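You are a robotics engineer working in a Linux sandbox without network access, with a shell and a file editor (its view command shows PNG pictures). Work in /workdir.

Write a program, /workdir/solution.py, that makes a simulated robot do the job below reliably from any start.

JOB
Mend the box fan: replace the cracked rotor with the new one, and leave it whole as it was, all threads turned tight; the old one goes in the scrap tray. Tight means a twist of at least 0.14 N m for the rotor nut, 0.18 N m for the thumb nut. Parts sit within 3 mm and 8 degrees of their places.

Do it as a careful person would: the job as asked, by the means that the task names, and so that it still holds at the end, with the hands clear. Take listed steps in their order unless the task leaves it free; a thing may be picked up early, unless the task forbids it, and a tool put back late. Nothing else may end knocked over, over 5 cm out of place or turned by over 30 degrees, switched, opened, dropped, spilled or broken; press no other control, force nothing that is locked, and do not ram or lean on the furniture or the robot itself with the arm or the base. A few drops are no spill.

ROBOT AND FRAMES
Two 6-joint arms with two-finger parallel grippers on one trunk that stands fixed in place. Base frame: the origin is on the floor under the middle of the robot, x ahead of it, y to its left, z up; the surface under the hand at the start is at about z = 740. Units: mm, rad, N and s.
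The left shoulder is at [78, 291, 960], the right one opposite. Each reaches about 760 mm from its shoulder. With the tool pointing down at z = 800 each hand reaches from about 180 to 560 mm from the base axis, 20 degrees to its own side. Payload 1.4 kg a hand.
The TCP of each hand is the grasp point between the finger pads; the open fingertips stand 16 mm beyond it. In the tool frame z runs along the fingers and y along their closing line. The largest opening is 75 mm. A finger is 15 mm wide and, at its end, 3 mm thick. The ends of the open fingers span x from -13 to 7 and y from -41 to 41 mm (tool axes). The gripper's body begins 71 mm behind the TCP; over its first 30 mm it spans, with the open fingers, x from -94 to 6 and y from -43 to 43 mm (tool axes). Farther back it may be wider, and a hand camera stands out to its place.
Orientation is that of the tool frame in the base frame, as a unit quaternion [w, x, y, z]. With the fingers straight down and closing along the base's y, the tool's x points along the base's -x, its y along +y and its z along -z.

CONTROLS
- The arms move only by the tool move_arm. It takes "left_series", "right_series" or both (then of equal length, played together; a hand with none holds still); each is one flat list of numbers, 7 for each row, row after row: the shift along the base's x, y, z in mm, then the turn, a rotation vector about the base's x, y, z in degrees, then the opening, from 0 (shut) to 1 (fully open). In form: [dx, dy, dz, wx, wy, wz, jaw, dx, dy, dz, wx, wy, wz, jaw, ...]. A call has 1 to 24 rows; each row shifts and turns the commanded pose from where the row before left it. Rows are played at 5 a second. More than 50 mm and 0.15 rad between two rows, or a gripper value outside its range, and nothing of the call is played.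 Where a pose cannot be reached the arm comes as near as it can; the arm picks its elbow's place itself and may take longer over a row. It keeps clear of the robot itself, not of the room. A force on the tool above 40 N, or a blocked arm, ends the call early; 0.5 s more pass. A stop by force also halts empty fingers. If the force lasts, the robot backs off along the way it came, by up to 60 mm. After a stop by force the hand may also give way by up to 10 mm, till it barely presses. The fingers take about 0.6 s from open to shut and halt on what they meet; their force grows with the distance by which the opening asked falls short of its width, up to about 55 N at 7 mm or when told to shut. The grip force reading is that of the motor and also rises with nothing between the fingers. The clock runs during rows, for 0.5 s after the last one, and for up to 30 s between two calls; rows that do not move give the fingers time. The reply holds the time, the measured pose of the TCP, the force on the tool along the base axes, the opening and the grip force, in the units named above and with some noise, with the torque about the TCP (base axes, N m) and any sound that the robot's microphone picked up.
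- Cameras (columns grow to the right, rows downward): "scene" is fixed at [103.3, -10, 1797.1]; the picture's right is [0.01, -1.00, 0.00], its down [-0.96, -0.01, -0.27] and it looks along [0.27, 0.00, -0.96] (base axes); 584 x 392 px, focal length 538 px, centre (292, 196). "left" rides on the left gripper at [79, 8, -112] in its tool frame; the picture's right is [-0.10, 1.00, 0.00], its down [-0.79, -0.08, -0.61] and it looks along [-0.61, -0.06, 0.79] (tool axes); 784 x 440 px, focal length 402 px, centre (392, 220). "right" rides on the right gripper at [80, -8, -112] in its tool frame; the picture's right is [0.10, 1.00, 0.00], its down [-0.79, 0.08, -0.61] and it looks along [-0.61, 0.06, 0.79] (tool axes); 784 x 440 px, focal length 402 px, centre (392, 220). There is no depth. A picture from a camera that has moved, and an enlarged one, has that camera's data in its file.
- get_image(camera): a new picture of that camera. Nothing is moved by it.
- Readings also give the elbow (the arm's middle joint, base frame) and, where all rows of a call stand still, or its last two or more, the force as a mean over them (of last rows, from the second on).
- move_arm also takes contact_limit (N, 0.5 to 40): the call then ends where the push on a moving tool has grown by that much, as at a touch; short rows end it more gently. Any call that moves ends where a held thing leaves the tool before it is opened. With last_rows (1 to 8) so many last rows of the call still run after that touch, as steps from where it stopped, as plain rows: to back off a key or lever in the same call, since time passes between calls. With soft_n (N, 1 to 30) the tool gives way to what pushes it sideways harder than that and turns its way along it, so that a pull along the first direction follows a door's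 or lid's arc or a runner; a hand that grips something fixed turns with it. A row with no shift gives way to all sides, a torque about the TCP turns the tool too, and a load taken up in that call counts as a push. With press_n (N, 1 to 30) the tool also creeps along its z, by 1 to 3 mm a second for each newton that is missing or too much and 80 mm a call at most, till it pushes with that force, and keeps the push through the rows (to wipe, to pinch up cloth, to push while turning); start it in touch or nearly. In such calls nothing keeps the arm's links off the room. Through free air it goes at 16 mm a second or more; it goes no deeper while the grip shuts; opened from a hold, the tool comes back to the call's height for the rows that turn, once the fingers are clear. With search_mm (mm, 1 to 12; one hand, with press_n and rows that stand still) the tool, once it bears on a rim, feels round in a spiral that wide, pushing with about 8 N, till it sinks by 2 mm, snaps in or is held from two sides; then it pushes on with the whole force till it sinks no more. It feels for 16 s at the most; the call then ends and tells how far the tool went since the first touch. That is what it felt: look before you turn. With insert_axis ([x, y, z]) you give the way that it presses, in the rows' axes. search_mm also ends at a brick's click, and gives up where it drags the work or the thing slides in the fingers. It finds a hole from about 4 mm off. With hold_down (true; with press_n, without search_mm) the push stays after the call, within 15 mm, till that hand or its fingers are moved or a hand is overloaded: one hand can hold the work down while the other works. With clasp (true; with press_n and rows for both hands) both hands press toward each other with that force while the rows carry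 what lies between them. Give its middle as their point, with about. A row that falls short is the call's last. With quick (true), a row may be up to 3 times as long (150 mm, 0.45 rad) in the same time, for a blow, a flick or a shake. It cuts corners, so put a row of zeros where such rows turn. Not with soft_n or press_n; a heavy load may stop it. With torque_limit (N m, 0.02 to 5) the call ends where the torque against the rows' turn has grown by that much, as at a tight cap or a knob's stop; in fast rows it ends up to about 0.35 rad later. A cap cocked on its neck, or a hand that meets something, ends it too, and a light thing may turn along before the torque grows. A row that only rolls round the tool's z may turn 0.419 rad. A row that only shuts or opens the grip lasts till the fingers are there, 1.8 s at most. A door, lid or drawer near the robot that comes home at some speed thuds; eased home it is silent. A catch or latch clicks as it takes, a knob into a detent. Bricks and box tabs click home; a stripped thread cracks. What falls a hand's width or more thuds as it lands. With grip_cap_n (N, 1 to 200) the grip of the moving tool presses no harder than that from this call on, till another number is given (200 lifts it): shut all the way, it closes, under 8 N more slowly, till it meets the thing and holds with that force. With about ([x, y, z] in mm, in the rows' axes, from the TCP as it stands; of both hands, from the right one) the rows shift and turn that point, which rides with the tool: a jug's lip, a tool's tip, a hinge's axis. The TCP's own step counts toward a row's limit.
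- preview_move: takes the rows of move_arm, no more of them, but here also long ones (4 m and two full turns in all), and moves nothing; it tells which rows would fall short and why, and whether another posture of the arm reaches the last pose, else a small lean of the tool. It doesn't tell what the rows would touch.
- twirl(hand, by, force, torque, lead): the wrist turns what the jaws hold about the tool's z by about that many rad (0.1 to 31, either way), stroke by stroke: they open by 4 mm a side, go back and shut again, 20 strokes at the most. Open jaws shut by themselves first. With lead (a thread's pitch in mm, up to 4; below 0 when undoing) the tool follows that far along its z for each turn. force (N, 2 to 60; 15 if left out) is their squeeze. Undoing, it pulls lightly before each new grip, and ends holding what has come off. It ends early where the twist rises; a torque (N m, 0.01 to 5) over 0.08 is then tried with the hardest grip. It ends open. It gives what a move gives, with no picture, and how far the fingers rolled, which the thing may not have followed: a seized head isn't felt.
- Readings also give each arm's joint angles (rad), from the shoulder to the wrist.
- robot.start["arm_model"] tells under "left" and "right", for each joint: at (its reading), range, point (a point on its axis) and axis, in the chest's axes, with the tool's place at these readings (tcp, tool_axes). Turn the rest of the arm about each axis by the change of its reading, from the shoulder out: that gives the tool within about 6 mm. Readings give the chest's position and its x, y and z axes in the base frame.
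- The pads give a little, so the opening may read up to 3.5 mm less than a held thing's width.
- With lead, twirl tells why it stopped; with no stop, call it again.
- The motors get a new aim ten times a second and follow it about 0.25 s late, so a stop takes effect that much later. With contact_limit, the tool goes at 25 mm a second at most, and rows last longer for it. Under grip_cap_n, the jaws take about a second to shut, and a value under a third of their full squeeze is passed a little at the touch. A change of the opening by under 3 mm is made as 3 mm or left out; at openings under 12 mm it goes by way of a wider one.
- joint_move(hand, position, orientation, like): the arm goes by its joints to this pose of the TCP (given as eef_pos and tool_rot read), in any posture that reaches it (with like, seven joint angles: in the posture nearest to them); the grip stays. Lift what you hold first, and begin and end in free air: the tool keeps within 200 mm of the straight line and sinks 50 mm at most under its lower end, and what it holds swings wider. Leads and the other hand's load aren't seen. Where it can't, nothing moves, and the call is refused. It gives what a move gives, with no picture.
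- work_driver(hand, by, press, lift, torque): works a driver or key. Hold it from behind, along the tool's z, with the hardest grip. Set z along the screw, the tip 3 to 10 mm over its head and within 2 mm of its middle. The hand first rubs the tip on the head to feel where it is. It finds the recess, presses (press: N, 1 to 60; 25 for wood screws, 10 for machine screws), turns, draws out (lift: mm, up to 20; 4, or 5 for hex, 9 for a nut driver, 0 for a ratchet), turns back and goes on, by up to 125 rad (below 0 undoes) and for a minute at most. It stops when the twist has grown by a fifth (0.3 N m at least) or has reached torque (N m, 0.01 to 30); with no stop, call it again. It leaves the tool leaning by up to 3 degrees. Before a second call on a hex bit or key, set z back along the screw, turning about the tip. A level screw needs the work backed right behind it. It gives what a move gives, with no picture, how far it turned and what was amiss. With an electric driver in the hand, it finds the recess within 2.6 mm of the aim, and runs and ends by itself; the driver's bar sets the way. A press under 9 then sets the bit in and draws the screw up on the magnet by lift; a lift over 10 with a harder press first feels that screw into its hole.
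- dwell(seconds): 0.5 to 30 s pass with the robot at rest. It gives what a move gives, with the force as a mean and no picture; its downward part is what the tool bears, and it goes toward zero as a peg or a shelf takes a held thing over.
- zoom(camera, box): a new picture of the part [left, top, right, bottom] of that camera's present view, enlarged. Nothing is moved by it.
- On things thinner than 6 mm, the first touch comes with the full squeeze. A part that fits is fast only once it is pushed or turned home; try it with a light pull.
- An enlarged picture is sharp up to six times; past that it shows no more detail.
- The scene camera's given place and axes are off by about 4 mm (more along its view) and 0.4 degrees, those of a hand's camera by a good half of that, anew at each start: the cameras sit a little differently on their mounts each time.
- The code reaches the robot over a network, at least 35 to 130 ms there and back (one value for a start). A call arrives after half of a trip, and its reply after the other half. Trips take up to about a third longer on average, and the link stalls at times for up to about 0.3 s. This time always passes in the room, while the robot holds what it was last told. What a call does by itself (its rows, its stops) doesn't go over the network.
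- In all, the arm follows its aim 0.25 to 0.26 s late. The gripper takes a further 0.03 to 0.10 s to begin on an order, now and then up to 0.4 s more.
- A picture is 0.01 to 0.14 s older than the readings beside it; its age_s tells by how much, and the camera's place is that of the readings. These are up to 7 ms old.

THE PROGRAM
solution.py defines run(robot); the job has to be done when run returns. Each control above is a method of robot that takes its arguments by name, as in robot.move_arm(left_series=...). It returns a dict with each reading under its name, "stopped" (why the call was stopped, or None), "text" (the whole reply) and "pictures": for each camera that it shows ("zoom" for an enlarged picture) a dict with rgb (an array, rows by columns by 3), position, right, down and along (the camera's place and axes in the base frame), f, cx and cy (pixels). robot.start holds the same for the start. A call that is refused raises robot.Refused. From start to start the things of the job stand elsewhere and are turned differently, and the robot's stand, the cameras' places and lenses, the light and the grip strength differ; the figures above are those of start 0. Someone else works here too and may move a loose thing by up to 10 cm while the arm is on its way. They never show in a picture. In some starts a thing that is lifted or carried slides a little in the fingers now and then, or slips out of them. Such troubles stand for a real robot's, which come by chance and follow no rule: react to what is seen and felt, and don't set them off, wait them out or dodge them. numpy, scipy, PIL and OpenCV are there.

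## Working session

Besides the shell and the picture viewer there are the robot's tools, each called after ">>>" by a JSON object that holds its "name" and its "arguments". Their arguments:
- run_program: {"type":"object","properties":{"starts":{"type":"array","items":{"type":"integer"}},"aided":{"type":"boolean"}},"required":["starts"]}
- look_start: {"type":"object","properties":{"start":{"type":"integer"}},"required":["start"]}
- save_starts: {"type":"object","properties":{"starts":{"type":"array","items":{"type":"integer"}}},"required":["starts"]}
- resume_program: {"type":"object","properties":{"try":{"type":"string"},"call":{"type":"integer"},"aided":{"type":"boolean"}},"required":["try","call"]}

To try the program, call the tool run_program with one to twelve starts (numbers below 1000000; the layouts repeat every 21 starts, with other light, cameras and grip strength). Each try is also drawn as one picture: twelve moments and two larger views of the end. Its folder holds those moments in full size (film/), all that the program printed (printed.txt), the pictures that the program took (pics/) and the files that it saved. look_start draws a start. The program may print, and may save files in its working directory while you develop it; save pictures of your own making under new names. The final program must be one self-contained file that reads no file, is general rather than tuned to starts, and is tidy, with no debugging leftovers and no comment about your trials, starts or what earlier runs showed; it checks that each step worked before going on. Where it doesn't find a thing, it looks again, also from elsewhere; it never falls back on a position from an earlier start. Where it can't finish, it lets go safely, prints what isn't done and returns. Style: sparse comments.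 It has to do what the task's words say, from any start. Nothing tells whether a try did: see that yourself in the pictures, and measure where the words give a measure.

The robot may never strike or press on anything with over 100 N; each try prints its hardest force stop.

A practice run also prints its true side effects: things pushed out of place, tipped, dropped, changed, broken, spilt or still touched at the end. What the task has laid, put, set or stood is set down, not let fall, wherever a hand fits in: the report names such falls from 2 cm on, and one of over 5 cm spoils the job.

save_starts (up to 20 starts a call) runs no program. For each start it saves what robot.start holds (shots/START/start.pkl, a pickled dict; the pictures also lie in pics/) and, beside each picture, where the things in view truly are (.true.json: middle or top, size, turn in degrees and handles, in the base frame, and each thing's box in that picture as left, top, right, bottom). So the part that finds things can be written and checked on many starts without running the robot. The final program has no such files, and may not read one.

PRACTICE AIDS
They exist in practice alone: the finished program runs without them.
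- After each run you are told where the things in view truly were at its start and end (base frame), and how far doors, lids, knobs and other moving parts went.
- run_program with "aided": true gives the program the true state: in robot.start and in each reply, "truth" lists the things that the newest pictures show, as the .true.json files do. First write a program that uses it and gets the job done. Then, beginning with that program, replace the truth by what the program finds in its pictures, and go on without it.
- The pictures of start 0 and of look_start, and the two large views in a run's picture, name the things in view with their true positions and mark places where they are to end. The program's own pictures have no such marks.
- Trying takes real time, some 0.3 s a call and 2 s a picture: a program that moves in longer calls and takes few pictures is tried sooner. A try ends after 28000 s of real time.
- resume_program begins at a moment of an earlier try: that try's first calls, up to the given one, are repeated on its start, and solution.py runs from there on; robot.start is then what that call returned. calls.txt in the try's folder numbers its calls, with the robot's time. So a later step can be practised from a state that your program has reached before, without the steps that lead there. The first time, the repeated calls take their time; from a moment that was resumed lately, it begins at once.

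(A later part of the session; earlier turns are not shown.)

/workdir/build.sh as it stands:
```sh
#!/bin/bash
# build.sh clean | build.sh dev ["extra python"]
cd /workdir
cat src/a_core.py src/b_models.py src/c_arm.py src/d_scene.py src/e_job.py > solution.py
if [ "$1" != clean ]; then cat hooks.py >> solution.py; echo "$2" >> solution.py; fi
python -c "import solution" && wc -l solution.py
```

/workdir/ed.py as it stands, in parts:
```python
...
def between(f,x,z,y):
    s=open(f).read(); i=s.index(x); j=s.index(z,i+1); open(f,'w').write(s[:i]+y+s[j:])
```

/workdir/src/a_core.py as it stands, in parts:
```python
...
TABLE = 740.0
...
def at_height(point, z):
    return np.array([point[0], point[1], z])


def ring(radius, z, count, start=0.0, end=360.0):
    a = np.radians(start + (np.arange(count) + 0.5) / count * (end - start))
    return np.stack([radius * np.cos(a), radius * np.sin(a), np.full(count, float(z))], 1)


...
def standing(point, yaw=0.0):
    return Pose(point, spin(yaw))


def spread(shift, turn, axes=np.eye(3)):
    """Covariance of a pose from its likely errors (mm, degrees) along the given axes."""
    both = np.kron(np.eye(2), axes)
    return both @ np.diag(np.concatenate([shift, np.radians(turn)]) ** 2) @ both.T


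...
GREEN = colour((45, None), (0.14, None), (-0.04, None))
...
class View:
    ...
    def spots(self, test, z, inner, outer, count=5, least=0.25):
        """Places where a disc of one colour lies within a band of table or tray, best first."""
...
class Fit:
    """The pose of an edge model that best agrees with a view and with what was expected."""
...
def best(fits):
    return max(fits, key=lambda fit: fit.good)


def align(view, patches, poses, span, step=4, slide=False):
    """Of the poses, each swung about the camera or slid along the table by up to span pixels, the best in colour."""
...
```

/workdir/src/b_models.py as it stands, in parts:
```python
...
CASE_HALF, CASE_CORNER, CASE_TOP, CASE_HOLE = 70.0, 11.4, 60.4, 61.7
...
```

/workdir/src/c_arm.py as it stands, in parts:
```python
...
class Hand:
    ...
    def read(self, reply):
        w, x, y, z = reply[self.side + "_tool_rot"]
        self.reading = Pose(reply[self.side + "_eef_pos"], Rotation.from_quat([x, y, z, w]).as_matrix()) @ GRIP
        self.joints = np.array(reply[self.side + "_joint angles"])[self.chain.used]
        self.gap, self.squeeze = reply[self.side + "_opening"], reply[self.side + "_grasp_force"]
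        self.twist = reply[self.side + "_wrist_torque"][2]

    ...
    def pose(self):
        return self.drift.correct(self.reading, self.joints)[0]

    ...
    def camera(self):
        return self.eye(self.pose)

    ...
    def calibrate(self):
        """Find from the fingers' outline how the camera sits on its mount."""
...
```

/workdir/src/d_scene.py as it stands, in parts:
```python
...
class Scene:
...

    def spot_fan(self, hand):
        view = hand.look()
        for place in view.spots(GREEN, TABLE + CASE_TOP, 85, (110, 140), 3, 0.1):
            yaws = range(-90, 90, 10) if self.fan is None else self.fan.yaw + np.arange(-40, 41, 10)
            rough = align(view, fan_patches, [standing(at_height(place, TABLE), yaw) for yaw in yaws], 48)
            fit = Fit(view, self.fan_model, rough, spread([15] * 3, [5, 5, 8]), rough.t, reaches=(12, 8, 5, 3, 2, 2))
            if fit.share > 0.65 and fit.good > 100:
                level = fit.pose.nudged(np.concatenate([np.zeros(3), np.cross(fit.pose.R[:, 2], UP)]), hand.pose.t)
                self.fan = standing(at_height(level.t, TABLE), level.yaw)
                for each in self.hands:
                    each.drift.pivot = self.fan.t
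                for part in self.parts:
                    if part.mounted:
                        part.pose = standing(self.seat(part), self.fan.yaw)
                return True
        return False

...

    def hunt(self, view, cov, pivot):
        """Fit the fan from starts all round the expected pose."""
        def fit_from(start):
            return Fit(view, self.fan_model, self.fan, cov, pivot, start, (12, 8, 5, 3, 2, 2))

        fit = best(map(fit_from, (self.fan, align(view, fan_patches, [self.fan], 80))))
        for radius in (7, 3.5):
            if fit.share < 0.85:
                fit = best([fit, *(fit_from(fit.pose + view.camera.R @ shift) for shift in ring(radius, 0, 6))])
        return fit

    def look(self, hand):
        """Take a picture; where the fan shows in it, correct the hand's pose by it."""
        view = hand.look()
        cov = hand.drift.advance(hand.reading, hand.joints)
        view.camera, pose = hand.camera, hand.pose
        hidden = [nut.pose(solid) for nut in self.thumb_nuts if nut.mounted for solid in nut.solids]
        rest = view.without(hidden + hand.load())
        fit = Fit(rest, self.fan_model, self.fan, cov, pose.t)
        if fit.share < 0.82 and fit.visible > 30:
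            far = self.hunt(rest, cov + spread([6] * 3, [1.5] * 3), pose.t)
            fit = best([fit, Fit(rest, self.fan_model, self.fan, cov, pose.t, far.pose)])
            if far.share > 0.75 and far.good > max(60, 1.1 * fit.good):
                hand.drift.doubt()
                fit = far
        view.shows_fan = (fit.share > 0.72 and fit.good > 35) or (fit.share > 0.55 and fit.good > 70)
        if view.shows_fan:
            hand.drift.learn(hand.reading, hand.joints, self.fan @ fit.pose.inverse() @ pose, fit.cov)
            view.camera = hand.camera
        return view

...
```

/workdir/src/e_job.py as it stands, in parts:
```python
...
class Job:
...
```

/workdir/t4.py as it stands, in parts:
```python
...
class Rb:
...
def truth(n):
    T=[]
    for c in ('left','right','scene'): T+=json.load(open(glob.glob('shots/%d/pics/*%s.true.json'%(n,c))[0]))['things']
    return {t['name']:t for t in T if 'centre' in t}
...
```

```bash
cd /workdir && cat hooks.py && cat dev.py && cat t4.py t5.py && cat tr.sh ed.py
```

```text
# ================================================================ dev hooks
import pickle, time, traceback, os
np.set_printoptions(precision=1, suppress=True, linewidth=200)
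RESUME = None
STOP_AFTER = None
class _D: calls = 0; truth = []; t = 0; log = []; job = None; fits = []; step = -1; t0 = time.time(); last = None; states = {}
def _say(*a):
    with open('trace.txt', 'a') as f: print('%4d %6.1f' % (_D.calls, _D.t), *a, file=f)
class _Proxy:
    def __init__(s, r): s.r = r; s.start = r.start; s.Refused = r.Refused
    def __getattr__(s, name):
        f = getattr(s.r, name)
        def call(**kw):
            r = f(**kw); _D.calls += 1; _D.t = r.get('t', _D.t); _D.last = r
            if 'truth' in r and name == 'get_image': _D.truth = r['truth']
            if name == 'move_arm':
                side = 'left' if 'left_series' in kw else 'right'
                ex = [l for l in r['text'].split('\n') if l and not l.startswith(('left_', 'right_', 't:', 'chest')) and 'joints allow' not in l]
                rows = np.reshape(kw[side + '_series'], (-1, 7))
                _say('   mv', side[0], len(rows), rows[:, :6].sum(0), 'jaw %.0f' % (rows[-1, 6] * 75), {k: v for k, v in kw.items() if 'series' not in k} or '', 'F', np.array(r[side + '_wrist_force']), 'Tz', r[side + '_wrist_torque'][2], 'gap', r[side + '_opening'], r[side + '_grasp_force'], ex or '')
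            return r
        return call
def _true(part, near):
    case = [t for t in _D.truth if t['name'] == 'box fan case']
    if case: _D.case = case[0]
    if not hasattr(_D, 'case'): return None
    c = np.array(_D.case['centre']) * [1, 1, 0]
    name = {'guard': 'wire guard'}.get(part.name, part.name)
    T = [t for t in _D.truth if t['name'] == name and 'centre' in t]
    if not T: return None
    t = min(T, key=lambda t: np.linalg.norm(np.array(t['centre']) - c - [0, 0, TABLE] - near))
    return np.array(t['centre']) - c - [0, 0, TABLE], t['yaw'], t['tilt']
def _cmp(part):
    fan = _D.job.scene.fan; p = fan.inverse() @ part.pose; mid = p(UP * part.height / 2); t = _true(part, mid)
    return '%s at %s yaw %.1f tilt %.1f' % (part.name, p.t, p.yaw, p.tilt) + (' | est-true %s yaw %s tilt %s' % (mid - t[0], t[1], t[2]) if t else '')
def _pp(p): return None if p is None else (p.t, p.R)
_Fit0 = Fit.__init__
def _fit(s, view, model, *a, **k):
    _Fit0(s, view, model, *a, **k); _D.fits.append(s)
Fit.__init__ = _fit
def _fs(): r = ' '.join('%d/%d' % (f.good, f.visible) for f in _D.fits[-3:]); _D.fits = []; return r
_look0 = Scene.look
def _look(s, hand):
    before = hand.pose; _D.fits = []
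    v = _look0(s, hand); st = before.step_to(hand.pose, before.t)
    _say('look', hand.side[0], 'at', s.fan.inverse()(hand.pose.t), 'yaw %.0f' % tool_yaw(hand.pose), v.shows_fan, _fs(), 'innov', st[:3], np.degrees(st[3:]))
    _D.log.append(dict(call=_D.calls, side=hand.side, camera=_pp(v.camera), pose=_pp(hand.pose), before=_pp(before), reading=_pp(hand.reading), joints=hand.joints, mount=_pp(hand.mount), gap=hand.gap, gain=v.gain, truth=_D.truth, fan=_pp(s.fan), shows=v.shows_fan, step=_D.step,
                       part=None if not hand.part else s.parts.index(hand.part), hold=_pp(hand.hold), parts=[(_pp(p.pose), p.mounted, p.lost, p.rise) for p in s.parts]))
    return v
Scene.look = _look
_loc0 = Scene.locate
def _loc(s, view, part):
    r = _loc0(s, view, part); _say('  locate', r, _fs(), _cmp(part) if part.pose is not None else part.name); _D.log and _D.log[-1].setdefault('locate', (s.parts.index(part), _pp(part.pose), r)); return r
Scene.locate = _loc
_ins0 = Scene.inspect
def _ins(s, view, hand):
    r = _ins0(s, view, hand); h = standing([0, 0, 0], tool_yaw(hand.pose)).inverse() @ Pose(R=hand.pose.R) @ hand.hold
    _say('  inspect', r, _fs(), 'hold', h(UP * hand.part.grip), np.degrees(h.R[:2, 2]), _cmp(hand.part)); _D.log[-1]['inspect'] = (s.parts.index(hand.part), _pp(hand.part.pose), r); return r
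Scene.inspect = _ins
_g0 = Scene.gauge
def _g(s, view, nut):
    r = _g0(s, view, nut); t = _true(nut, nut.seat)
    _say('  gauge', r if r is None else round(r, 2), 'count %.2f' % nut.rise, _fs(), 'true', t); _D.log[-1]['gauge'] = (s.parts.index(nut), nut.rise, r); return r
Scene.gauge = _g
def _wrap(cls, name):
    f = getattr(cls, name)
    def g(s, *a, **k):
        _say('>>', name, *[getattr(x, 'name', None) or getattr(x, 'side', None) or (np.round(x, 1) if isinstance(x, (float, int, np.ndarray)) else '') for x in a])
        try: return f(s, *a, **k)
        except Trouble as e:
            if not hasattr(e, 'said'): e.said = 1; _say('!! TROUBLE', e); print('  [call %d, t %.0f, step %d]' % (_D.calls, _D.t, _D.step), end=' ')
            raise
    g.__name__ = name; setattr(cls, name, g)
for _n in [n for n in ('pick', 'draw_off', 'set_down', 'park', 'insert', 'loosen', 'tighten', 'scrap', 'recover', 'take_off', 'put_on', 'prepare', 'right', 'finish') if hasattr(Job, n)]: _wrap(Job, _n)
_wrap(Scene, 'search')
_lg0 = Hand.let_go
def _lg(s):
    p = s.part; _lg0(s); _say('  let go', p.name, _D.job.scene.fan.inverse()(p.pose.t))
Hand.let_go = _lg
def _enc(x):
    S = _D.job.scene
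    if isinstance(x, Pose): return ('@pose', x.t, x.R)
    if isinstance(x, Part): return ('@part', S.parts.index(x))
    return x
def _dec(x):
    if isinstance(x, tuple) and x and isinstance(x[0], str) and x[0] == '@pose': return Pose(x[1], x[2])
    if isinstance(x, tuple) and x and isinstance(x[0], str) and x[0] == '@part': return _D.job.scene.parts[x[1]]
    return x
def _objs():
    J = _D.job
    return [J.scene, *J.scene.parts, *J.hands, *[h.drift for h in J.hands]]
def _state():
    ok = (int, float, bool, np.ndarray, np.floating, np.bool_, Pose, type(None))
    return pickle.dumps([{k: _enc(v) for k, v in o.__dict__.items() if isinstance(v, ok) or k == 'part'} for o in _objs()])
def _dump():
    pickle.dump(_D.log, open('log.pkl', 'wb'))
_att0 = Job.attempt
def _att(s, action, part):
    _D.step += 1
    if RESUME and _D.step < _D.first and action.__name__ != 'withdraw': return True
    if STOP_AFTER is not None and _D.step > STOP_AFTER and action.__name__ != 'withdraw': return False
    _say('==== step', _D.step, action.__name__, part and part.name, 'real %.0f' % (time.time() - _D.t0))
    _dump()
    def act(p):
        pickle.dump(dict(step=_D.step, state=_state(), case=getattr(_D, 'case', None), start=_D.start), open('state_%d.pkl' % _D.calls, 'wb'))
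        return action(p)
    return _att0(s, act, part)
Job.attempt = _att
_job0 = Job.__init__
def _job(s, robot):
    _D.job = s
    if RESUME:
        st = pickle.load(open('/workdir/runs/%s/state_%d.pkl' % RESUME, 'rb')); now = robot.start; robot.start = _D.start = st['start']
        _job0(s, robot)
        for o, d in zip(_objs(), pickle.loads(st['state'])): o.__dict__.update({k: _dec(v) for k, v in d.items()})
        _D.first, _D.calls = st['step'], RESUME[1]
        if st['case']: _D.case = st['case']
    else:
        _D.start = dict(robot.start); _D.start['pictures'] = {c: {k: v for k, v in p.items() if k != 'rgb'} for c, p in robot.start['pictures'].items()}; _job0(s, robot)
Job.__init__ = _job
_run0 = run
def run(robot):
    try: _run0(_Proxy(robot))
    except Exception: _say(traceback.format_exc()); print(traceback.format_exc()[-600:])
    finally: _dump(); print('calls', _D.calls, 't', _D.t, 'real %.0f' % (time.time() - _D.t0))
_ex0 = Scene.examine
def _ex(s, nut, place):
    _say('>> examine', s.fan.inverse()(place)); r = _ex0(s, nut, place); _D.fits = []; _say('  examine', r, _cmp(nut), 'head %.0f' % heading(nut.pose.R[:, 2])); return r
Scene.examine = _ex
_fol0 = Scene.follow
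def _fol(s, view, part):
    r = _fol0(s, view, part); _say('  follow', r, _fs(), _cmp(part)); _D.log[-1].setdefault('locate', (s.parts.index(part), _pp(part.pose), r)); return r
Scene.follow = _fol
import sys,pickle,glob,json,os
import numpy as np,cv2
from PIL import Image
for _f in ('a_core','b_models','c_arm','d_scene','e_job'):
    if os.path.exists('/workdir/src/%s.py'%_f): exec(compile(open('/workdir/src/%s.py'%_f).read(),'/workdir/src/%s.py'%_f,'exec'))
np.set_printoptions(precision=2,suppress=True,linewidth=170)
def save(ims,out='view/a.png',cols=2,scale=1):
    ims=[cv2.resize(i,None,fx=scale,fy=scale,interpolation=cv2.INTER_AREA if scale<1 else cv2.INTER_CUBIC) if scale!=1 else i for i in ims]
    h=max(i.shape[0] for i in ims);w=max(i.shape[1] for i in ims)
    W=np.zeros((h*((len(ims)+cols-1)//cols),w*cols,3),np.uint8)
    for k,i in enumerate(ims): W[(k//cols)*h:(k//cols)*h+i.shape[0],(k%cols)*w:(k%cols)*w+i.shape[1]]=i
    Image.fromarray(W).save(out)
def dots(im,uv,col,sc=1,r=1):
    for u in np.atleast_2d(uv):
        if np.all(np.abs(u)<1e4): cv2.circle(im,(int(((u[0]+.5)*sc-.5)*16),int(((u[1]+.5)*sc-.5)*16)),int(r*16),col,-1,cv2.LINE_AA,4)
def big(rgb,sc): return cv2.resize(rgb,None,fx=sc,fy=sc,interpolation=cv2.INTER_CUBIC)
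def oldlog(n): return pickle.load(open(glob.glob('/workdir/runs/%s*/log.pkl'%n)[0],'rb'))
def oldview(l):
    v=View(l['pic'],Pose(l['vp'],l['vR']),l['gain']); v.raw=l['pic']['rgb']
    if 'mask_fingers' in globals(): mask_fingers(v,Pose(*l['mount']),l['open'],1 if l['side']=='left' else -1)
    v.tool=v.camera@Pose(*l['mount']).inverse()
    return v
def overlay(v,model,pose,sc=1,crop=None):
    im=big(v.raw,sc); E=model(pose.inverse()(v.camera.t)); uv=v.project(pose(E.point)); vis=v.sample(v.clear,uv)>0.99
    goal,n,s=find_edges(v,E,pose,2); ok=(s>7)&(np.linalg.norm(goal-uv,axis=1)<1)
    dots(im,uv[vis&~ok],(255,0,0),sc,1); dots(im,uv[vis&ok],(0,255,0),sc,1)
    if crop:
        c=(v.project(pose(E.point.mean(0)))*sc).astype(int); im=np.pad(im,((crop,crop),(crop,crop),(0,0))); c=np.clip(c,0,[v.raw.shape[1]*sc,v.raw.shape[0]*sc]); im=im[c[1]:c[1]+2*crop,c[0]:c[0]+2*crop]
    return im
def runlog(name): return pickle.load(open('/workdir/runs/%s/log.pkl'%name,'rb'))
def P(x): return None if x is None else Pose(*x)
def runview(name,l):
    calls=[int(x.split()[0]) for x in open('/workdir/runs/%s/calls.txt'%name) if 'get_image' in x]
    files=sorted([x[:-4] for x in glob.glob('/workdir/runs/%s/pics/*.png'%name) if not os.path.basename(x).startswith('000')],key=lambda x:int(os.path.basename(x).split('_')[0]))
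    f=files[calls.index(l['call'])-len(calls)]; pic=json.load(open(f+'.json')); pic['rgb']=np.array(Image.open(f+'.png').convert('RGB'))
    v=View(pic,P(l['camera']),l['gain']); v.raw=pic['rgb']; v.pic=pic; mask_fingers(v,P(l['mount']),l['gap'],1 if l['side']=='left' else -1); v.shows_fan=l['shows']; return v
def mkscene(l):
    S=Scene(None,[]); S.fan=P(l['fan'])
    for p,(pose,m,lost,rise) in zip(S.parts,l['parts']): p.pose,p.mounted,p.lost,p.rise=P(pose),m,lost,rise
    return S
def show(name,calls,cols=2,scale=1,out='view/a.png'):
    L={l['call']:l for l in runlog(name)}; ims=[]
    for c in calls:
        l=L[c]; v=runview(name,l); S=mkscene(l)
        v.raw=overlay(v,S.fan_model,S.fan)
        for k in ('locate','inspect'):
            if k in l and l[k][1] is not None: v.raw=overlay(v,S.parts[l[k][0]].edges,P(l[k][1]))
        cv2.putText(v.raw,str(c),(5,20),0,0.7,(255,255,0),2); ims.append(v.raw)
    save(ims,out,cols,scale); return ims
from dev import *
import time
class Rb:
    def __init__(s,n): s.start=pickle.load(open('shots/%d/start.pkl'%n,'rb'))
    def get_image(s,camera): return s.start
    def dwell(s,seconds): return s.start
def truth(n):
    T=[]
    for c in ('left','right','scene'): T+=json.load(open(glob.glob('shots/%d/pics/*%s.true.json'%(n,c))[0]))['things']
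    return {t['name']:t for t in T if 'centre' in t}
def find_fan(view,pivot):
    best=None
    for place in view.spots(GREEN,TABLE+CASE_TOP,85,(110,140),3,0.1):
        poses=[Pose(at_height(place,TABLE),spin(y)) for y in range(-90,90,10)]
        rough=align(view,fan_patches,poses,48)
        fit=Fit(view,lambda e:fan_edges(e,False),rough,spread([15,15,15],[5,5,8]),rough.t,reaches=(12,8,5,3,2,2))
        if best is None or fit.good>best.good: best=fit
    return best
if __name__=='__main__':
  ims=[]
  for n in range(int(sys.argv[1]),int(sys.argv[2])):
    r=Rb(n); T=truth(n)
    for side in ('left','right'):
        h=Hand(r,side); t=time.time(); ok=h.calibrate(); v=h.look(); v.raw=r.start['pictures'][side]['rgb']
        f=find_fan(v,h.pose.t)
        if f is None: print(n,side,ok,'none'); ims.append(v.raw); continue
        p=f.pose.nudged(np.r_[0,0,0,np.cross(f.pose.R[:,2],UP)],h.pose.t)
        print(n,side,ok,f.good,f.visible,'%.2f'%f.share,p.t-np.array(T['box fan case']['centre'])*[1,1,0]-UP*TABLE,'yaw %.1f tilt %.1f'%(p.yaw,f.pose.tilt),'%.1fs'%(time.time()-t))
        if f.share<0.7: ims.append(overlay(v,lambda e:fan_edges(e,False),f.pose))
  if ims: save(ims[:12],cols=3,scale=0.66)
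from t4 import *
ims=[]
for n in range(int(sys.argv[1]),int(sys.argv[2])):
    r=Rb(n); T=truth(n); J=Job(r); S=J.scene
    for h in J.hands: h.calibrate()
    assert any(map(S.spot_fan,J.hands))
    c=np.array(T['box fan case']['centre'])
    for h,p in zip(J.hands,(S.new_rotor,S.tray)):
        t=time.time(); v=S.look(h); v.raw=r.start['pictures'][h.side]['rgb']; t1=time.time(); ok=S.locate(v,p)
        f=S.match(v,p,[p.pose],24) if ok else None
        print(n,h.side,v.shows_fan,p.name,ok,'%.1f %.1f'%(t1-t,time.time()-t1),(S.fan.inverse()(p.pose.t)-(np.array(T[p.name]['centre'])-c)*[1,1,0],round(p.pose.yaw-S.fan.yaw,1),f and (f.good,f.visible)) if ok else (np.array(T[p.name]['centre'])-c))
        ims.append(overlay(v,p.edges,p.pose) if ok else v.raw)
save(ims[:12],cols=3,scale=0.66)
#!/bin/bash
# tr.sh run a b [grep -v pattern]
awk -v a=$2 -v b=$3 '$1>=a&&$1<=b' /workdir/runs/$1/trace.txt | grep -vE "${4:-NOTHING}" | sed -e "s/'quick': True/q/" -e "s/'contact_limit'/cl/" -e 's/ Tz [-0-9.]*//' -e 's/ (\(left\|right\) hand)//' -e 's/  */ /g' | cut -c1-${W:-170}
c='src/c_arm.py'; d='src/d_scene.py'; e='src/e_job.py'; b='src/b_models.py'; a='src/a_core.py'; h='hooks.py'
def sub(f,x,y,n=1):
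    s=open(f).read(); assert s.count(x)>=1,(f,x); open(f,'w').write(s.replace(x,y) if n==0 else s.replace(x,y,n))
def between(f,x,z,y):
    s=open(f).read(); i=s.index(x); j=s.index(z,i+1); open(f,'w').write(s[:i]+y+s[j:])
```

```bash
cd /workdir && (python t4.py 0 30 > /tmp/t4a.txt & python t4.py 30 60 > /tmp/t4b.txt; wait); cat /tmp/t4a.txt /tmp/t4b.txt | awk '{ if ($4=="none" || $6<0.75) print }'; echo; cat /tmp/t4a.txt /tmp/t4b.txt | wc -l
```

```text
7 right True 116 220 0.53 [-34.23 -17.8   -2.16] yaw -2.3 tilt 2.7 0.4s
8 right True 194 276 0.70 [ -2.   -13.42  -3.53] yaw 3.1 tilt 1.5 0.6s
13 right True none
15 left True 48 108 0.44 [-45.75  56.43   5.73] yaw 2.5 tilt 2.8 0.5s
26 left True 10 154 0.06 [-21.08 139.12  13.43] yaw -73.0 tilt 0.7 0.6s
34 right True none
41 left True 86 181 0.48 [-33.84  59.8   41.94] yaw -87.9 tilt 3.9 0.4s
44 left True 98 200 0.49 [-4.12  6.04 20.11] yaw -2.9 tilt 3.4 0.6s
45 left True 23 125 0.18 [-33.7   39.94  -3.01] yaw -40.3 tilt 3.0 0.5s
48 right True 133 249 0.53 [ -9.06 -11.91  13.56] yaw 0.1 tilt 2.7 0.8s
49 right True 104 228 0.46 [-14.78 -16.77  12.91] yaw -1.2 tilt 2.0 0.6s
54 left True 139 247 0.56 [13.86  4.17 -2.55] yaw 5.1 tilt 2.6 0.8s
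55 right True none
57 left True 52 110 0.47 [-45.76  55.76   5.66] yaw 2.4 tilt 2.7 0.8s

120
```

```bash
cd /workdir && python - <<'E'
from ed import *
between(d,"    def spot_fan(self, hand):","                level = fit.pose",'''    def hunt(self, view, expected, cov, pivot):
        """Fit the fan from starts all round the expected pose."""
        def fit_from(start):
            return Fit(view, self.fan_model, expected, cov, pivot, start, (12, 8, 5, 3, 2, 2))

        fit = best(map(fit_from, (expected, align(view, fan_patches, [expected], 80))))
        for radius in (7, 3.5):
            if fit.share < 0.85:
                fit = best([fit, *(fit_from(fit.pose + view.camera.R @ shift) for shift in ring(radius, 0, 6))])
        return fit

    def spot_fan(self, hand):
        view = hand.look()
        for place in view.spots(GREEN, TABLE + CASE_TOP, 85, (110, 140), 3, 0.1):
            rough = align(view, fan_patches, [standing(at_height(place, TABLE), yaw) for yaw in range(-90, 90, 10)], 48)
            fit = self.hunt(view, rough, spread([15] * 3, [5, 5, 8]), rough.t)
            if fit.share > 0.72 and fit.good > 110:
''')
s=open(d).read()
i=s.rindex("    def hunt(self, view, cov, pivot):"); j=s.index("    def look(self, hand):")
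s=s[:i]+s[j:]
s=s.replace("far = self.hunt(rest, cov + spread","far = self.hunt(rest, self.fan, cov + spread")
open(d,'w').write(s)
E
cat > t16.py <<'E'
from t4 import *
import time
for n in range(int(sys.argv[1]),int(sys.argv[2])):
    r=Rb(n); T=truth(n); out=[]
    for k in (0,1):
        J=Job(r); S=J.scene; h=J.hands[k]; h.calibrate(); t=time.time(); ok=S.spot_fan(h); dt=time.time()-t
        if ok:
            o=J.hands[1-k]; o.calibrate(); a=S.look(h).shows_fan; b=S.look(o).shows_fan
            out.append('%s %s yaw %.1f %d%d %.1fs'%(h.side[0],(S.fan.t-np.array(T['box fan case']['centre']))[:2].round(0),S.fan.yaw,a,b,dt))
        else: out.append('%s NONE %.1fs'%(h.side[0],dt))
    print(n,' | '.join(out),flush=True)
E
(python t16.py 0 30 > /tmp/t4a.txt & python t16.py 30 60 > /tmp/t4b.txt; wait); cat /tmp/t4a.txt /tmp/t4b.txt
```

```text
0 l [-6. -6.] yaw -1.9 11 1.4s | r [ 2. -0.] yaw -0.7 11 1.0s
1 l [-11.  -5.] yaw -3.2 11 0.4s | r [-9. 17.] yaw 2.1 11 0.5s
2 l [-3. -4.] yaw -2.0 11 1.3s | r [-1. -2.] yaw 0.2 11 0.5s
3 l [-4. -0.] yaw -1.7 11 1.4s | r [10. -5.] yaw -3.5 11 1.4s
4 l [-0. -7.] yaw 0.4 11 1.5s | r [1. 2.] yaw -0.1 11 1.3s
5 l [ 6. 12.] yaw 2.8 11 1.5s | r [  7. -11.] yaw -4.9 11 1.4s
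6 l [-6. -5.] yaw -4.2 11 1.4s | r [ 2. -3.] yaw -0.1 11 1.3s
7 l [-7. -3.] yaw -2.9 11 1.3s | r [  5. -13.] yaw -1.8 11 1.4s
8 l [ 3. -4.] yaw 2.2 11 0.5s | r NONE 2.2s
9 l [ 5. 10.] yaw 0.9 11 0.9s | r [ 0. -3.] yaw 0.2 11 0.9s
10 l [-4. -2.] yaw -1.2 11 1.5s | r [6. 0.] yaw -2.3 11 0.5s
11 l [3. 1.] yaw 1.5 11 1.4s | r [-8. 14.] yaw 1.6 11 0.5s
12 l [10.  1.] yaw 5.1 11 1.4s | r [-8.  5.] yaw 2.6 11 0.5s
13 l [-8. -7.] yaw -4.0 11 1.4s | r NONE 0.2s
14 l [-2.  6.] yaw -0.7 11 0.5s | r [5. 1.] yaw -1.7 11 1.5s
15 l NONE 2.3s | r [ 5. -9.] yaw -2.0 11 1.4s
16 l [-2. -3.] yaw -0.9 11 1.5s | r [2. 3.] yaw -2.6 11 1.6s
17 l [5. 8.] yaw 4.4 11 1.5s | r [-5.  5.] yaw 1.8 11 1.2s
18 l [-4. -9.] yaw 0.5 11 1.4s | r [ 1. -4.] yaw -0.8 11 1.4s
19 l [-5.  1.] yaw -1.3 11 1.5s | r [-0. -4.] yaw 1.1 11 1.6s
20 l [ 3. -1.] yaw 1.8 11 0.4s | r [-1. -4.] yaw 0.5 11 0.8s
21 l [-8. -8.] yaw -2.1 11 1.5s | r [ 1. -0.] yaw -0.7 11 1.6s
22 l [-9. -7.] yaw -3.0 11 1.3s | r [-8. 16.] yaw 2.1 11 1.3s
23 l [-4. -3.] yaw -1.8 11 1.2s | r [ 0. -2.] yaw 0.2 11 0.5s
24 l [-5. -0.] yaw -1.8 11 1.4s | r [ 9. -4.] yaw -3.6 11 1.3s
25 l [-2. -9.] yaw -0.1 11 1.2s | r [1. 1.] yaw -0.1 11 0.5s
26 l NONE 2.4s | r [  7. -11.] yaw -4.9 11 1.3s
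27 l [-6. -6.] yaw -4.2 11 1.1s | r [ 1. -3.] yaw -0.3 11 1.4s
28 l [-8. -4.] yaw -3.0 11 1.5s | r [  6. -10.] yaw -2.0 11 0.5s
29 l [ 3. -4.] yaw 2.1 11 0.4s | r [-5. -2.] yaw 2.5 11 1.1s
30 l [ 5. 11.] yaw 1.2 11 2.2s | r [ 1. -3.] yaw -0.1 11 1.5s
31 l [-3. -2.] yaw -1.6 11 2.3s | r [ 6. -0.] yaw -2.3 11 1.4s
32 l [1. 0.] yaw 0.9 11 1.3s | r [-10.  13.] yaw 2.0 11 0.5s
33 l [12.  2.] yaw 5.0 11 1.0s | r [-6.  5.] yaw 2.3 11 0.3s
34 l [-9. -6.] yaw -3.7 11 1.1s | r NONE 0.2s
35 l [-1.  7.] yaw -0.7 11 1.2s | r [1. 2.] yaw -1.9 11 0.9s
36 l [2. 2.] yaw -0.3 11 0.8s | r [ 5. -9.] yaw -2.2 11 0.8s
37 l [-3. -2.] yaw -0.9 11 0.4s | r [10.  3.] yaw -2.1 11 1.1s
38 l [ 2. 12.] yaw 4.4 11 1.2s | r [-6.  4.] yaw 1.9 11 1.2s
39 l [-6. -9.] yaw 0.4 11 1.2s | r [ 1. -2.] yaw -0.6 11 0.5s
40 l [-3.  3.] yaw -0.9 11 1.5s | r [ 0. -5.] yaw 1.2 11 1.4s
41 l NONE 1.4s | r [ 1. -5.] yaw 0.2 11 0.5s
42 l [-7. -6.] yaw -1.9 11 1.4s | r [3. 0.] yaw -0.9 11 1.5s
43 l [-8. -5.] yaw -2.9 11 1.4s | r [-9. 15.] yaw 2.0 11 0.6s
44 l [-5. -4.] yaw -1.9 11 1.5s | r [-1. -4.] yaw 0.2 11 1.4s
45 l NONE 2.6s | r [11. -5.] yaw -3.3 11 1.6s
46 l [-1. -7.] yaw 0.2 11 1.4s | r [-0.  1.] yaw 0.1 11 0.5s
47 l [8. 8.] yaw 2.9 11 1.3s | r [  8. -10.] yaw -5.0 11 0.5s
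48 l [-9. -1.] yaw -4.1 11 1.4s | r [ 2. -3.] yaw -0.2 11 1.4s
49 l [-7. -4.] yaw -2.6 11 1.3s | r [  5. -10.] yaw -1.8 11 1.5s
50 l [ 4. -5.] yaw 1.8 11 1.5s | r [-5. -1.] yaw 2.6 11 1.4s
51 l [ 6. 10.] yaw 1.2 11 1.5s | r [ 1. -3.] yaw 0.3 11 1.3s
52 l [-5. -3.] yaw -1.6 11 2.4s | r [5. 0.] yaw -2.5 11 1.5s
53 l [3. 0.] yaw 1.6 11 1.5s | r [-11.  17.] yaw 1.9 11 1.4s
54 l NONE 2.6s | r [-7.  5.] yaw 2.5 11 0.4s
55 l [-7. -7.] yaw -3.7 11 1.3s | r NONE 0.2s
56 l [-2.  7.] yaw -0.9 11 1.0s | r [2. 1.] yaw -1.8 11 1.1s
57 l NONE 3.0s | r [ 4. -9.] yaw -2.1 11 1.2s
58 l [-2. -4.] yaw -0.7 11 1.2s | r [4. 2.] yaw -2.3 11 1.4s
59 l [ 1. 12.] yaw 4.3 11 1.4s | r [-4.  4.] yaw 1.7 11 1.2s
```

```bash
cd /workdir && (python t5.py 0 21 > /tmp/t5a.txt 2>&1 & python t5.py 21 42 > /tmp/t5b.txt 2>&1; wait); cat /tmp/t5a.txt /tmp/t5b.txt | sed -e 's/array//' -e 's/np.float64//' | cut -c1-130
```

```text
0 left True new rotor True 0.3 0.5 (([-0.09, -0.09,  1.72]), (1.0), (214, 251))
0 right True scrap tray True 0.3 0.4 (([-0.05, -0.4 ,  2.02]), (-0.0), (116, 143))
1 left True new rotor True 0.1 0.5 (([-0.63, -0.71,  2.96]), (-24.0), (205, 247))
1 right True scrap tray False 0.3 0.3 [  60. -300.  -24.]
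2 left True new rotor True 0.1 0.5 (([ 0.13, -0.11,  1.77]), (18.1), (202, 236))
2 right True scrap tray True 0.1 0.4 (([ 4.44, -0.04,  0.43]), (0.2), (98, 123))
3 left True new rotor True 0.1 0.5 (([-1.31, -0.66,  1.89]), (14.7), (147, 166))
3 right True scrap tray True 0.3 0.4 (([ 1.04, -0.1 ,  1.35]), (0.2), (97, 129))
4 left True new rotor True 1.2 0.5 (([-0.76,  0.03,  0.91]), (-17.4), (193, 242))
4 right True scrap tray True 1.2 0.3 (([17.72, -0.37, -0.02]), (-0.0), (54, 85))
5 left True new rotor True 0.1 0.4 (([-1.05,  0.44,  1.88]), (6.4), (179, 224))
5 right True scrap tray False 0.3 0.3 [  60. -300.  -24.]
6 left True new rotor True 0.1 0.5 (([-0.05,  0.18,  2.39]), (24.7), (221, 255))
6 right True scrap tray True 0.3 0.4 (([ 0.49, -1.25,  0.11]), (-0.0), (82, 111))
7 left True new rotor True 0.1 0.4 (([-0.09,  0.24,  1.76]), (-26.4), (174, 188))
7 right True scrap tray False 0.2 0.2 [  60. -300.  -24.]
8 left True new rotor True 0.3 0.4 (([-0.7 ,  0.07,  2.21]), (-6.9), (189, 216))
8 right True scrap tray False 0.1 0.2 [  60. -300.  -24.]
9 left True new rotor True 0.1 0.5 (([-0.66,  0.62,  1.83]), (-0.6), (166, 191))
9 right True scrap tray True 1.1 0.3 (([-0.2 ,  0.38,  1.18]), (-0.0), (113, 128))
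10 left True new rotor True 0.1 0.4 (([-0.5 , -0.18,  1.61]), (5.1), (200, 235))
10 right True scrap tray True 0.4 0.4 (([-0.03, -0.08,  1.23]), (-0.1), (110, 140))
11 left True new rotor False 0.1 0.4 [152. 277. -30.]
11 right True scrap tray True 0.3 0.3 (([ 2.29, -0.08, -2.65]), (0.3), (101, 118))
12 left True new rotor True 0.1 0.4 (([ 0.04, -0.65,  1.57]), (5.0), (225, 247))
12 right True scrap tray True 0.3 0.3 (([0.05, 0.3 , 0.79]), (-0.2), (110, 130))
13 left True new rotor True 0.1 0.4 (([-0.88,  0.11,  1.59]), (-21.4), (216, 245))
13 right True scrap tray True 0.3 0.3 (([7.09, 0.62, 1.22]), (0.0), (86, 143))
14 left True new rotor True 0.3 0.4 (([-0.39, -0.23,  1.  ]), (-23.8), (118, 121))
14 right True scrap tray True 0.3 0.4 (([-0.12, -0.18,  1.2 ]), (-0.1), (109, 131))
15 left True new rotor True 0.3 0.4 (([-0.89,  0.99,  1.35]), (8.5), (118, 163))
15 right True scrap tray False 0.1 0.2 [  60. -300.  -24.]
16 left True new rotor True 0.1 0.6 (([-0.85,  0.73,  1.63]), (-4.1), (213, 244))
16 right True scrap tray False 1.3 0.3 [  60. -300.  -24.]
17 left True new rotor True 0.4 0.5 (([-0.45,  0.39,  0.81]), (-30.7), (140, 184))
17 right True scrap tray True 0.1 0.3 (([ 1.45, -1.78, -1.58]), (1.1), (92, 123))
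18 left True new rotor True 1.2 0.4 (([-0.76, -0.21,  1.45]), (4.7), (217, 253))
18 right True scrap tray False 0.1 0.3 [  60. -300.  -24.]
19 left True new rotor True 0.1 0.5 (([-0.46, -0.32,  1.61]), (8.9), (224, 255))
19 right True scrap tray False 0.3 0.3 [  60. -300.  -24.]
20 left True new rotor True 0.3 0.4 (([-0.34, -0.83,  1.43]), (4.1), (116, 163))
20 right True scrap tray True 0.4 0.4 (([ 1.28,  0.33, -0.31]), (0.1), (96, 117))
21 left True new rotor True 0.3 0.5 (([-0.41, -0.71,  1.78]), (1.1), (200, 248))
21 right True scrap tray False 0.3 0.3 [  60. -300.  -24.]
22 left True new rotor True 0.1 0.5 (([-0.09,  0.33,  1.36]), (-24.1), (185, 225))
22 right True scrap tray True 1.2 0.3 (([ 1.55, -0.3 , -0.25]), (0.1), (86, 103))
23 left True new rotor True 0.1 0.5 (([-0.14,  0.11,  2.08]), (-33.3), (206, 242))
23 right True scrap tray True 0.1 0.4 (([ 1.4 , -0.53,  0.16]), (0.1), (74, 102))
24 left True new rotor True 0.1 0.5 (([-0.14, -0.18,  0.56]), (14.5), (138, 175))
24 right True scrap tray True 0.4 0.4 (([ 0.9 , -0.69,  0.16]), (-0.0), (76, 96))
25 left True new rotor True 0.3 0.5 (([-0.8 , -0.82,  1.46]), (-17.4), (121, 180))
25 right True scrap tray True 0.3 0.4 (([ 0.81, -0.76,  0.35]), (0.2), (91, 124))
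26 left True new rotor True 0.9 0.5 (([-4.06,  3.62,  2.15]), (7.0), (183, 239))
26 right True scrap tray True 0.1 0.3 (([ 0.8 , -1.55, -0.17]), (0.0), (87, 118))
27 left True new rotor True 0.1 0.5 (([-0.05,  0.25,  1.59]), (-26.7), (236, 254))
27 right True scrap tray True 0.1 0.4 (([-0.01,  0.48,  1.23]), (-0.0), (114, 132))
28 left True new rotor True 0.1 0.4 (([-0.49,  0.59,  2.04]), (-26.6), (208, 221))
28 right True scrap tray False 0.1 0.3 [  60. -300.  -24.]
29 left True new rotor True 0.3 0.5 (([-0.72, -0.18,  2.27]), (-6.8), (188, 220))
29 right True scrap tray True 0.1 0.4 (([-1.87, -0.51,  4.18]), (-0.3), (101, 101))
30 left True new rotor True 0.1 0.4 (([-1.59, -0.15,  2.74]), (-0.7), (143, 193))
30 right True scrap tray True 1.2 0.3 (([-3.41,  0.41,  2.04]), (0.2), (100, 122))
31 left True new rotor True 1.1 0.6 (([-0.31, -0.07,  0.67]), (5.2), (112, 146))
31 right True scrap tray True 0.3 0.4 (([-3.2 , -0.22,  1.16]), (0.1), (115, 144))
32 left True new rotor False 0.1 0.5 [152. 277. -30.]
32 right True scrap tray False 0.3 0.3 [  60. -300.  -24.]
33 left True new rotor True 0.1 0.5 (([ 0.08, -0.27,  1.2 ]), (5.0), (238, 256))
33 right True scrap tray True 0.3 0.4 (([ 0.26, -0.16,  0.72]), (-0.1), (104, 131))
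34 left True new rotor True 0.1 0.4 (([-1.1 ,  0.05,  1.92]), (-21.3), (219, 253))
34 right True scrap tray True 0.3 0.3 (([-1.36, -0.53,  3.66]), (-0.1), (100, 107))
35 left True new rotor True 1.4 0.5 (([-0.51, -0.  ,  0.9 ]), (-23.8), (108, 109))
35 right True scrap tray True 0.3 0.4 (([ 1.52, -0.69, -0.21]), (0.1), (73, 99))
36 left True new rotor True 0.1 0.4 (([-0.26,  0.31,  1.21]), (8.4), (115, 171))
36 right True scrap tray False 1.1 0.3 [  60. -300.  -24.]
37 left True new rotor True 0.1 0.4 (([-0.77,  0.27,  1.65]), (-4.1), (245, 258))
37 right True scrap tray True 1.0 0.4 (([8.25, 0.43, 2.02]), (-0.2), (71, 112))
38 left True new rotor True 0.3 0.6 (([-1.98, -0.69,  1.8 ]), (20.9), (124, 150))
38 right True scrap tray False 0.1 0.3 [  60. -300.  -24.]
39 left True new rotor True 0.4 0.5 (([-0.83, -0.35,  1.8 ]), (4.7), (216, 252))
39 right True scrap tray True 0.1 0.4 (([ 1.12, -0.7 , -0.07]), (0.3), (75, 125))
40 left True new rotor True 0.1 0.5 (([-0.45, -0.3 ,  1.74]), (8.9), (228, 255))
40 right True scrap tray True 0.4 0.4 (([ 0.26, -1.55,  0.41]), (0.0), (76, 109))
41 left True new rotor True 0.3 0.4 (([-0.33, -0.18,  0.99]), (4.3), (81, 121))
41 right True scrap tray True 0.1 0.3 (([ 1.47, -0.07,  0.46]), (0.1), (83, 108))
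```

```bash
cd /workdir && ./build.sh dev 'RESUME=("024_start23",623); STOP_AFTER=11' && grep -n "==== step" runs/024_start23/trace.txt | tail -8
```

```text
1782 solution.py
410: 295  591.8 ==== step 8 put_on new rotor real 665
442: 315  615.3 ==== step 9 put_on rotor nut real 691
519: 372  723.1 ==== step 10 put_on guard real 803
568: 406  756.9 ==== step 11 put_on thumb nut real 838
672: 485  899.5 ==== step 12 put_on thumb nut real 1013
756: 548 1012.3 ==== step 13 put_on thumb nut real 1135
842: 613 1123.5 ==== step 14 put_on thumb nut real 1254
932: 667 1187.4 ==== step 15 withdraw None real 1303
```

```bash
cd /workdir && ./build.sh dev 'RESUME=("024_start23",623)'
```

```text
1782 solution.py
```

>>> {"name": "resume_program", "arguments": {"try": "024_start23", "call": 623, "aided": true}}

```text
start 23: the program ran to its end; ended at 1387 s after 161 calls; force stops 0; side effects: none; picture: runs/028_start23/film.png
truly, at the start (base frame, mm): new rotor middle [368.0, 110.0, 751.0], turned -25.0 degrees; wire guard middle [458.0, -90.0, 807.0], turned -90.0 degrees; rotor nut middle [458.0, -90.0, 792.0], turned -90.0 degrees; thumb nut middle [401.0, -33.0, 813.0], turned -90.0 degrees; thumb nut middle [515.0, -33.0, 813.0], turned -90.0 degrees; thumb nut middle [401.0, -147.0, 813.0], turned -90.0 degrees; thumb nut middle [515.0, -147.0, 813.0], turned -90.0 degrees; cracked rotor middle [458.0, -90.0, 773.0], turned -90.0 degrees; scrap tray top [518.0, -390.0, 744.0], turned -90.0 degrees; box fan case middle [458.0, -90.0, 781.0], turned -90.0 degrees; scrap tray middle [518.0, -390.0, 757.0], turned -90.0 degrees
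truly, at the end (base frame, mm): new rotor middle [458.0, -91.0, 773.0], turned -38.0 degrees; wire guard middle [457.0, -91.0, 807.0], turned -89.0 degrees; rotor nut middle [457.0, -91.0, 792.0], turned -80.0 degrees; thumb nut middle [400.0, -34.0, 813.0], turned -109.0 degrees; thumb nut middle [514.0, -34.0, 813.0], turned -130.0 degrees; thumb nut middle [401.0, -148.0, 813.0], turned -103.0 degrees; thumb nut middle [515.0, -148.0, 813.0], turned 109.0 degrees; cracked rotor middle [518.0, -392.0, 755.0], turned -128.0 degrees; scrap tray top [518.0, -390.0, 744.0], turned -90.0 degrees; scrap tray middle [518.0, -390.0, 757.0], turned -90.0 degrees; box fan case middle [457.0, -91.0, 781.0], turned -90.0 degrees
The fan is mended.
calls 784 t 1386.6 real 263
```

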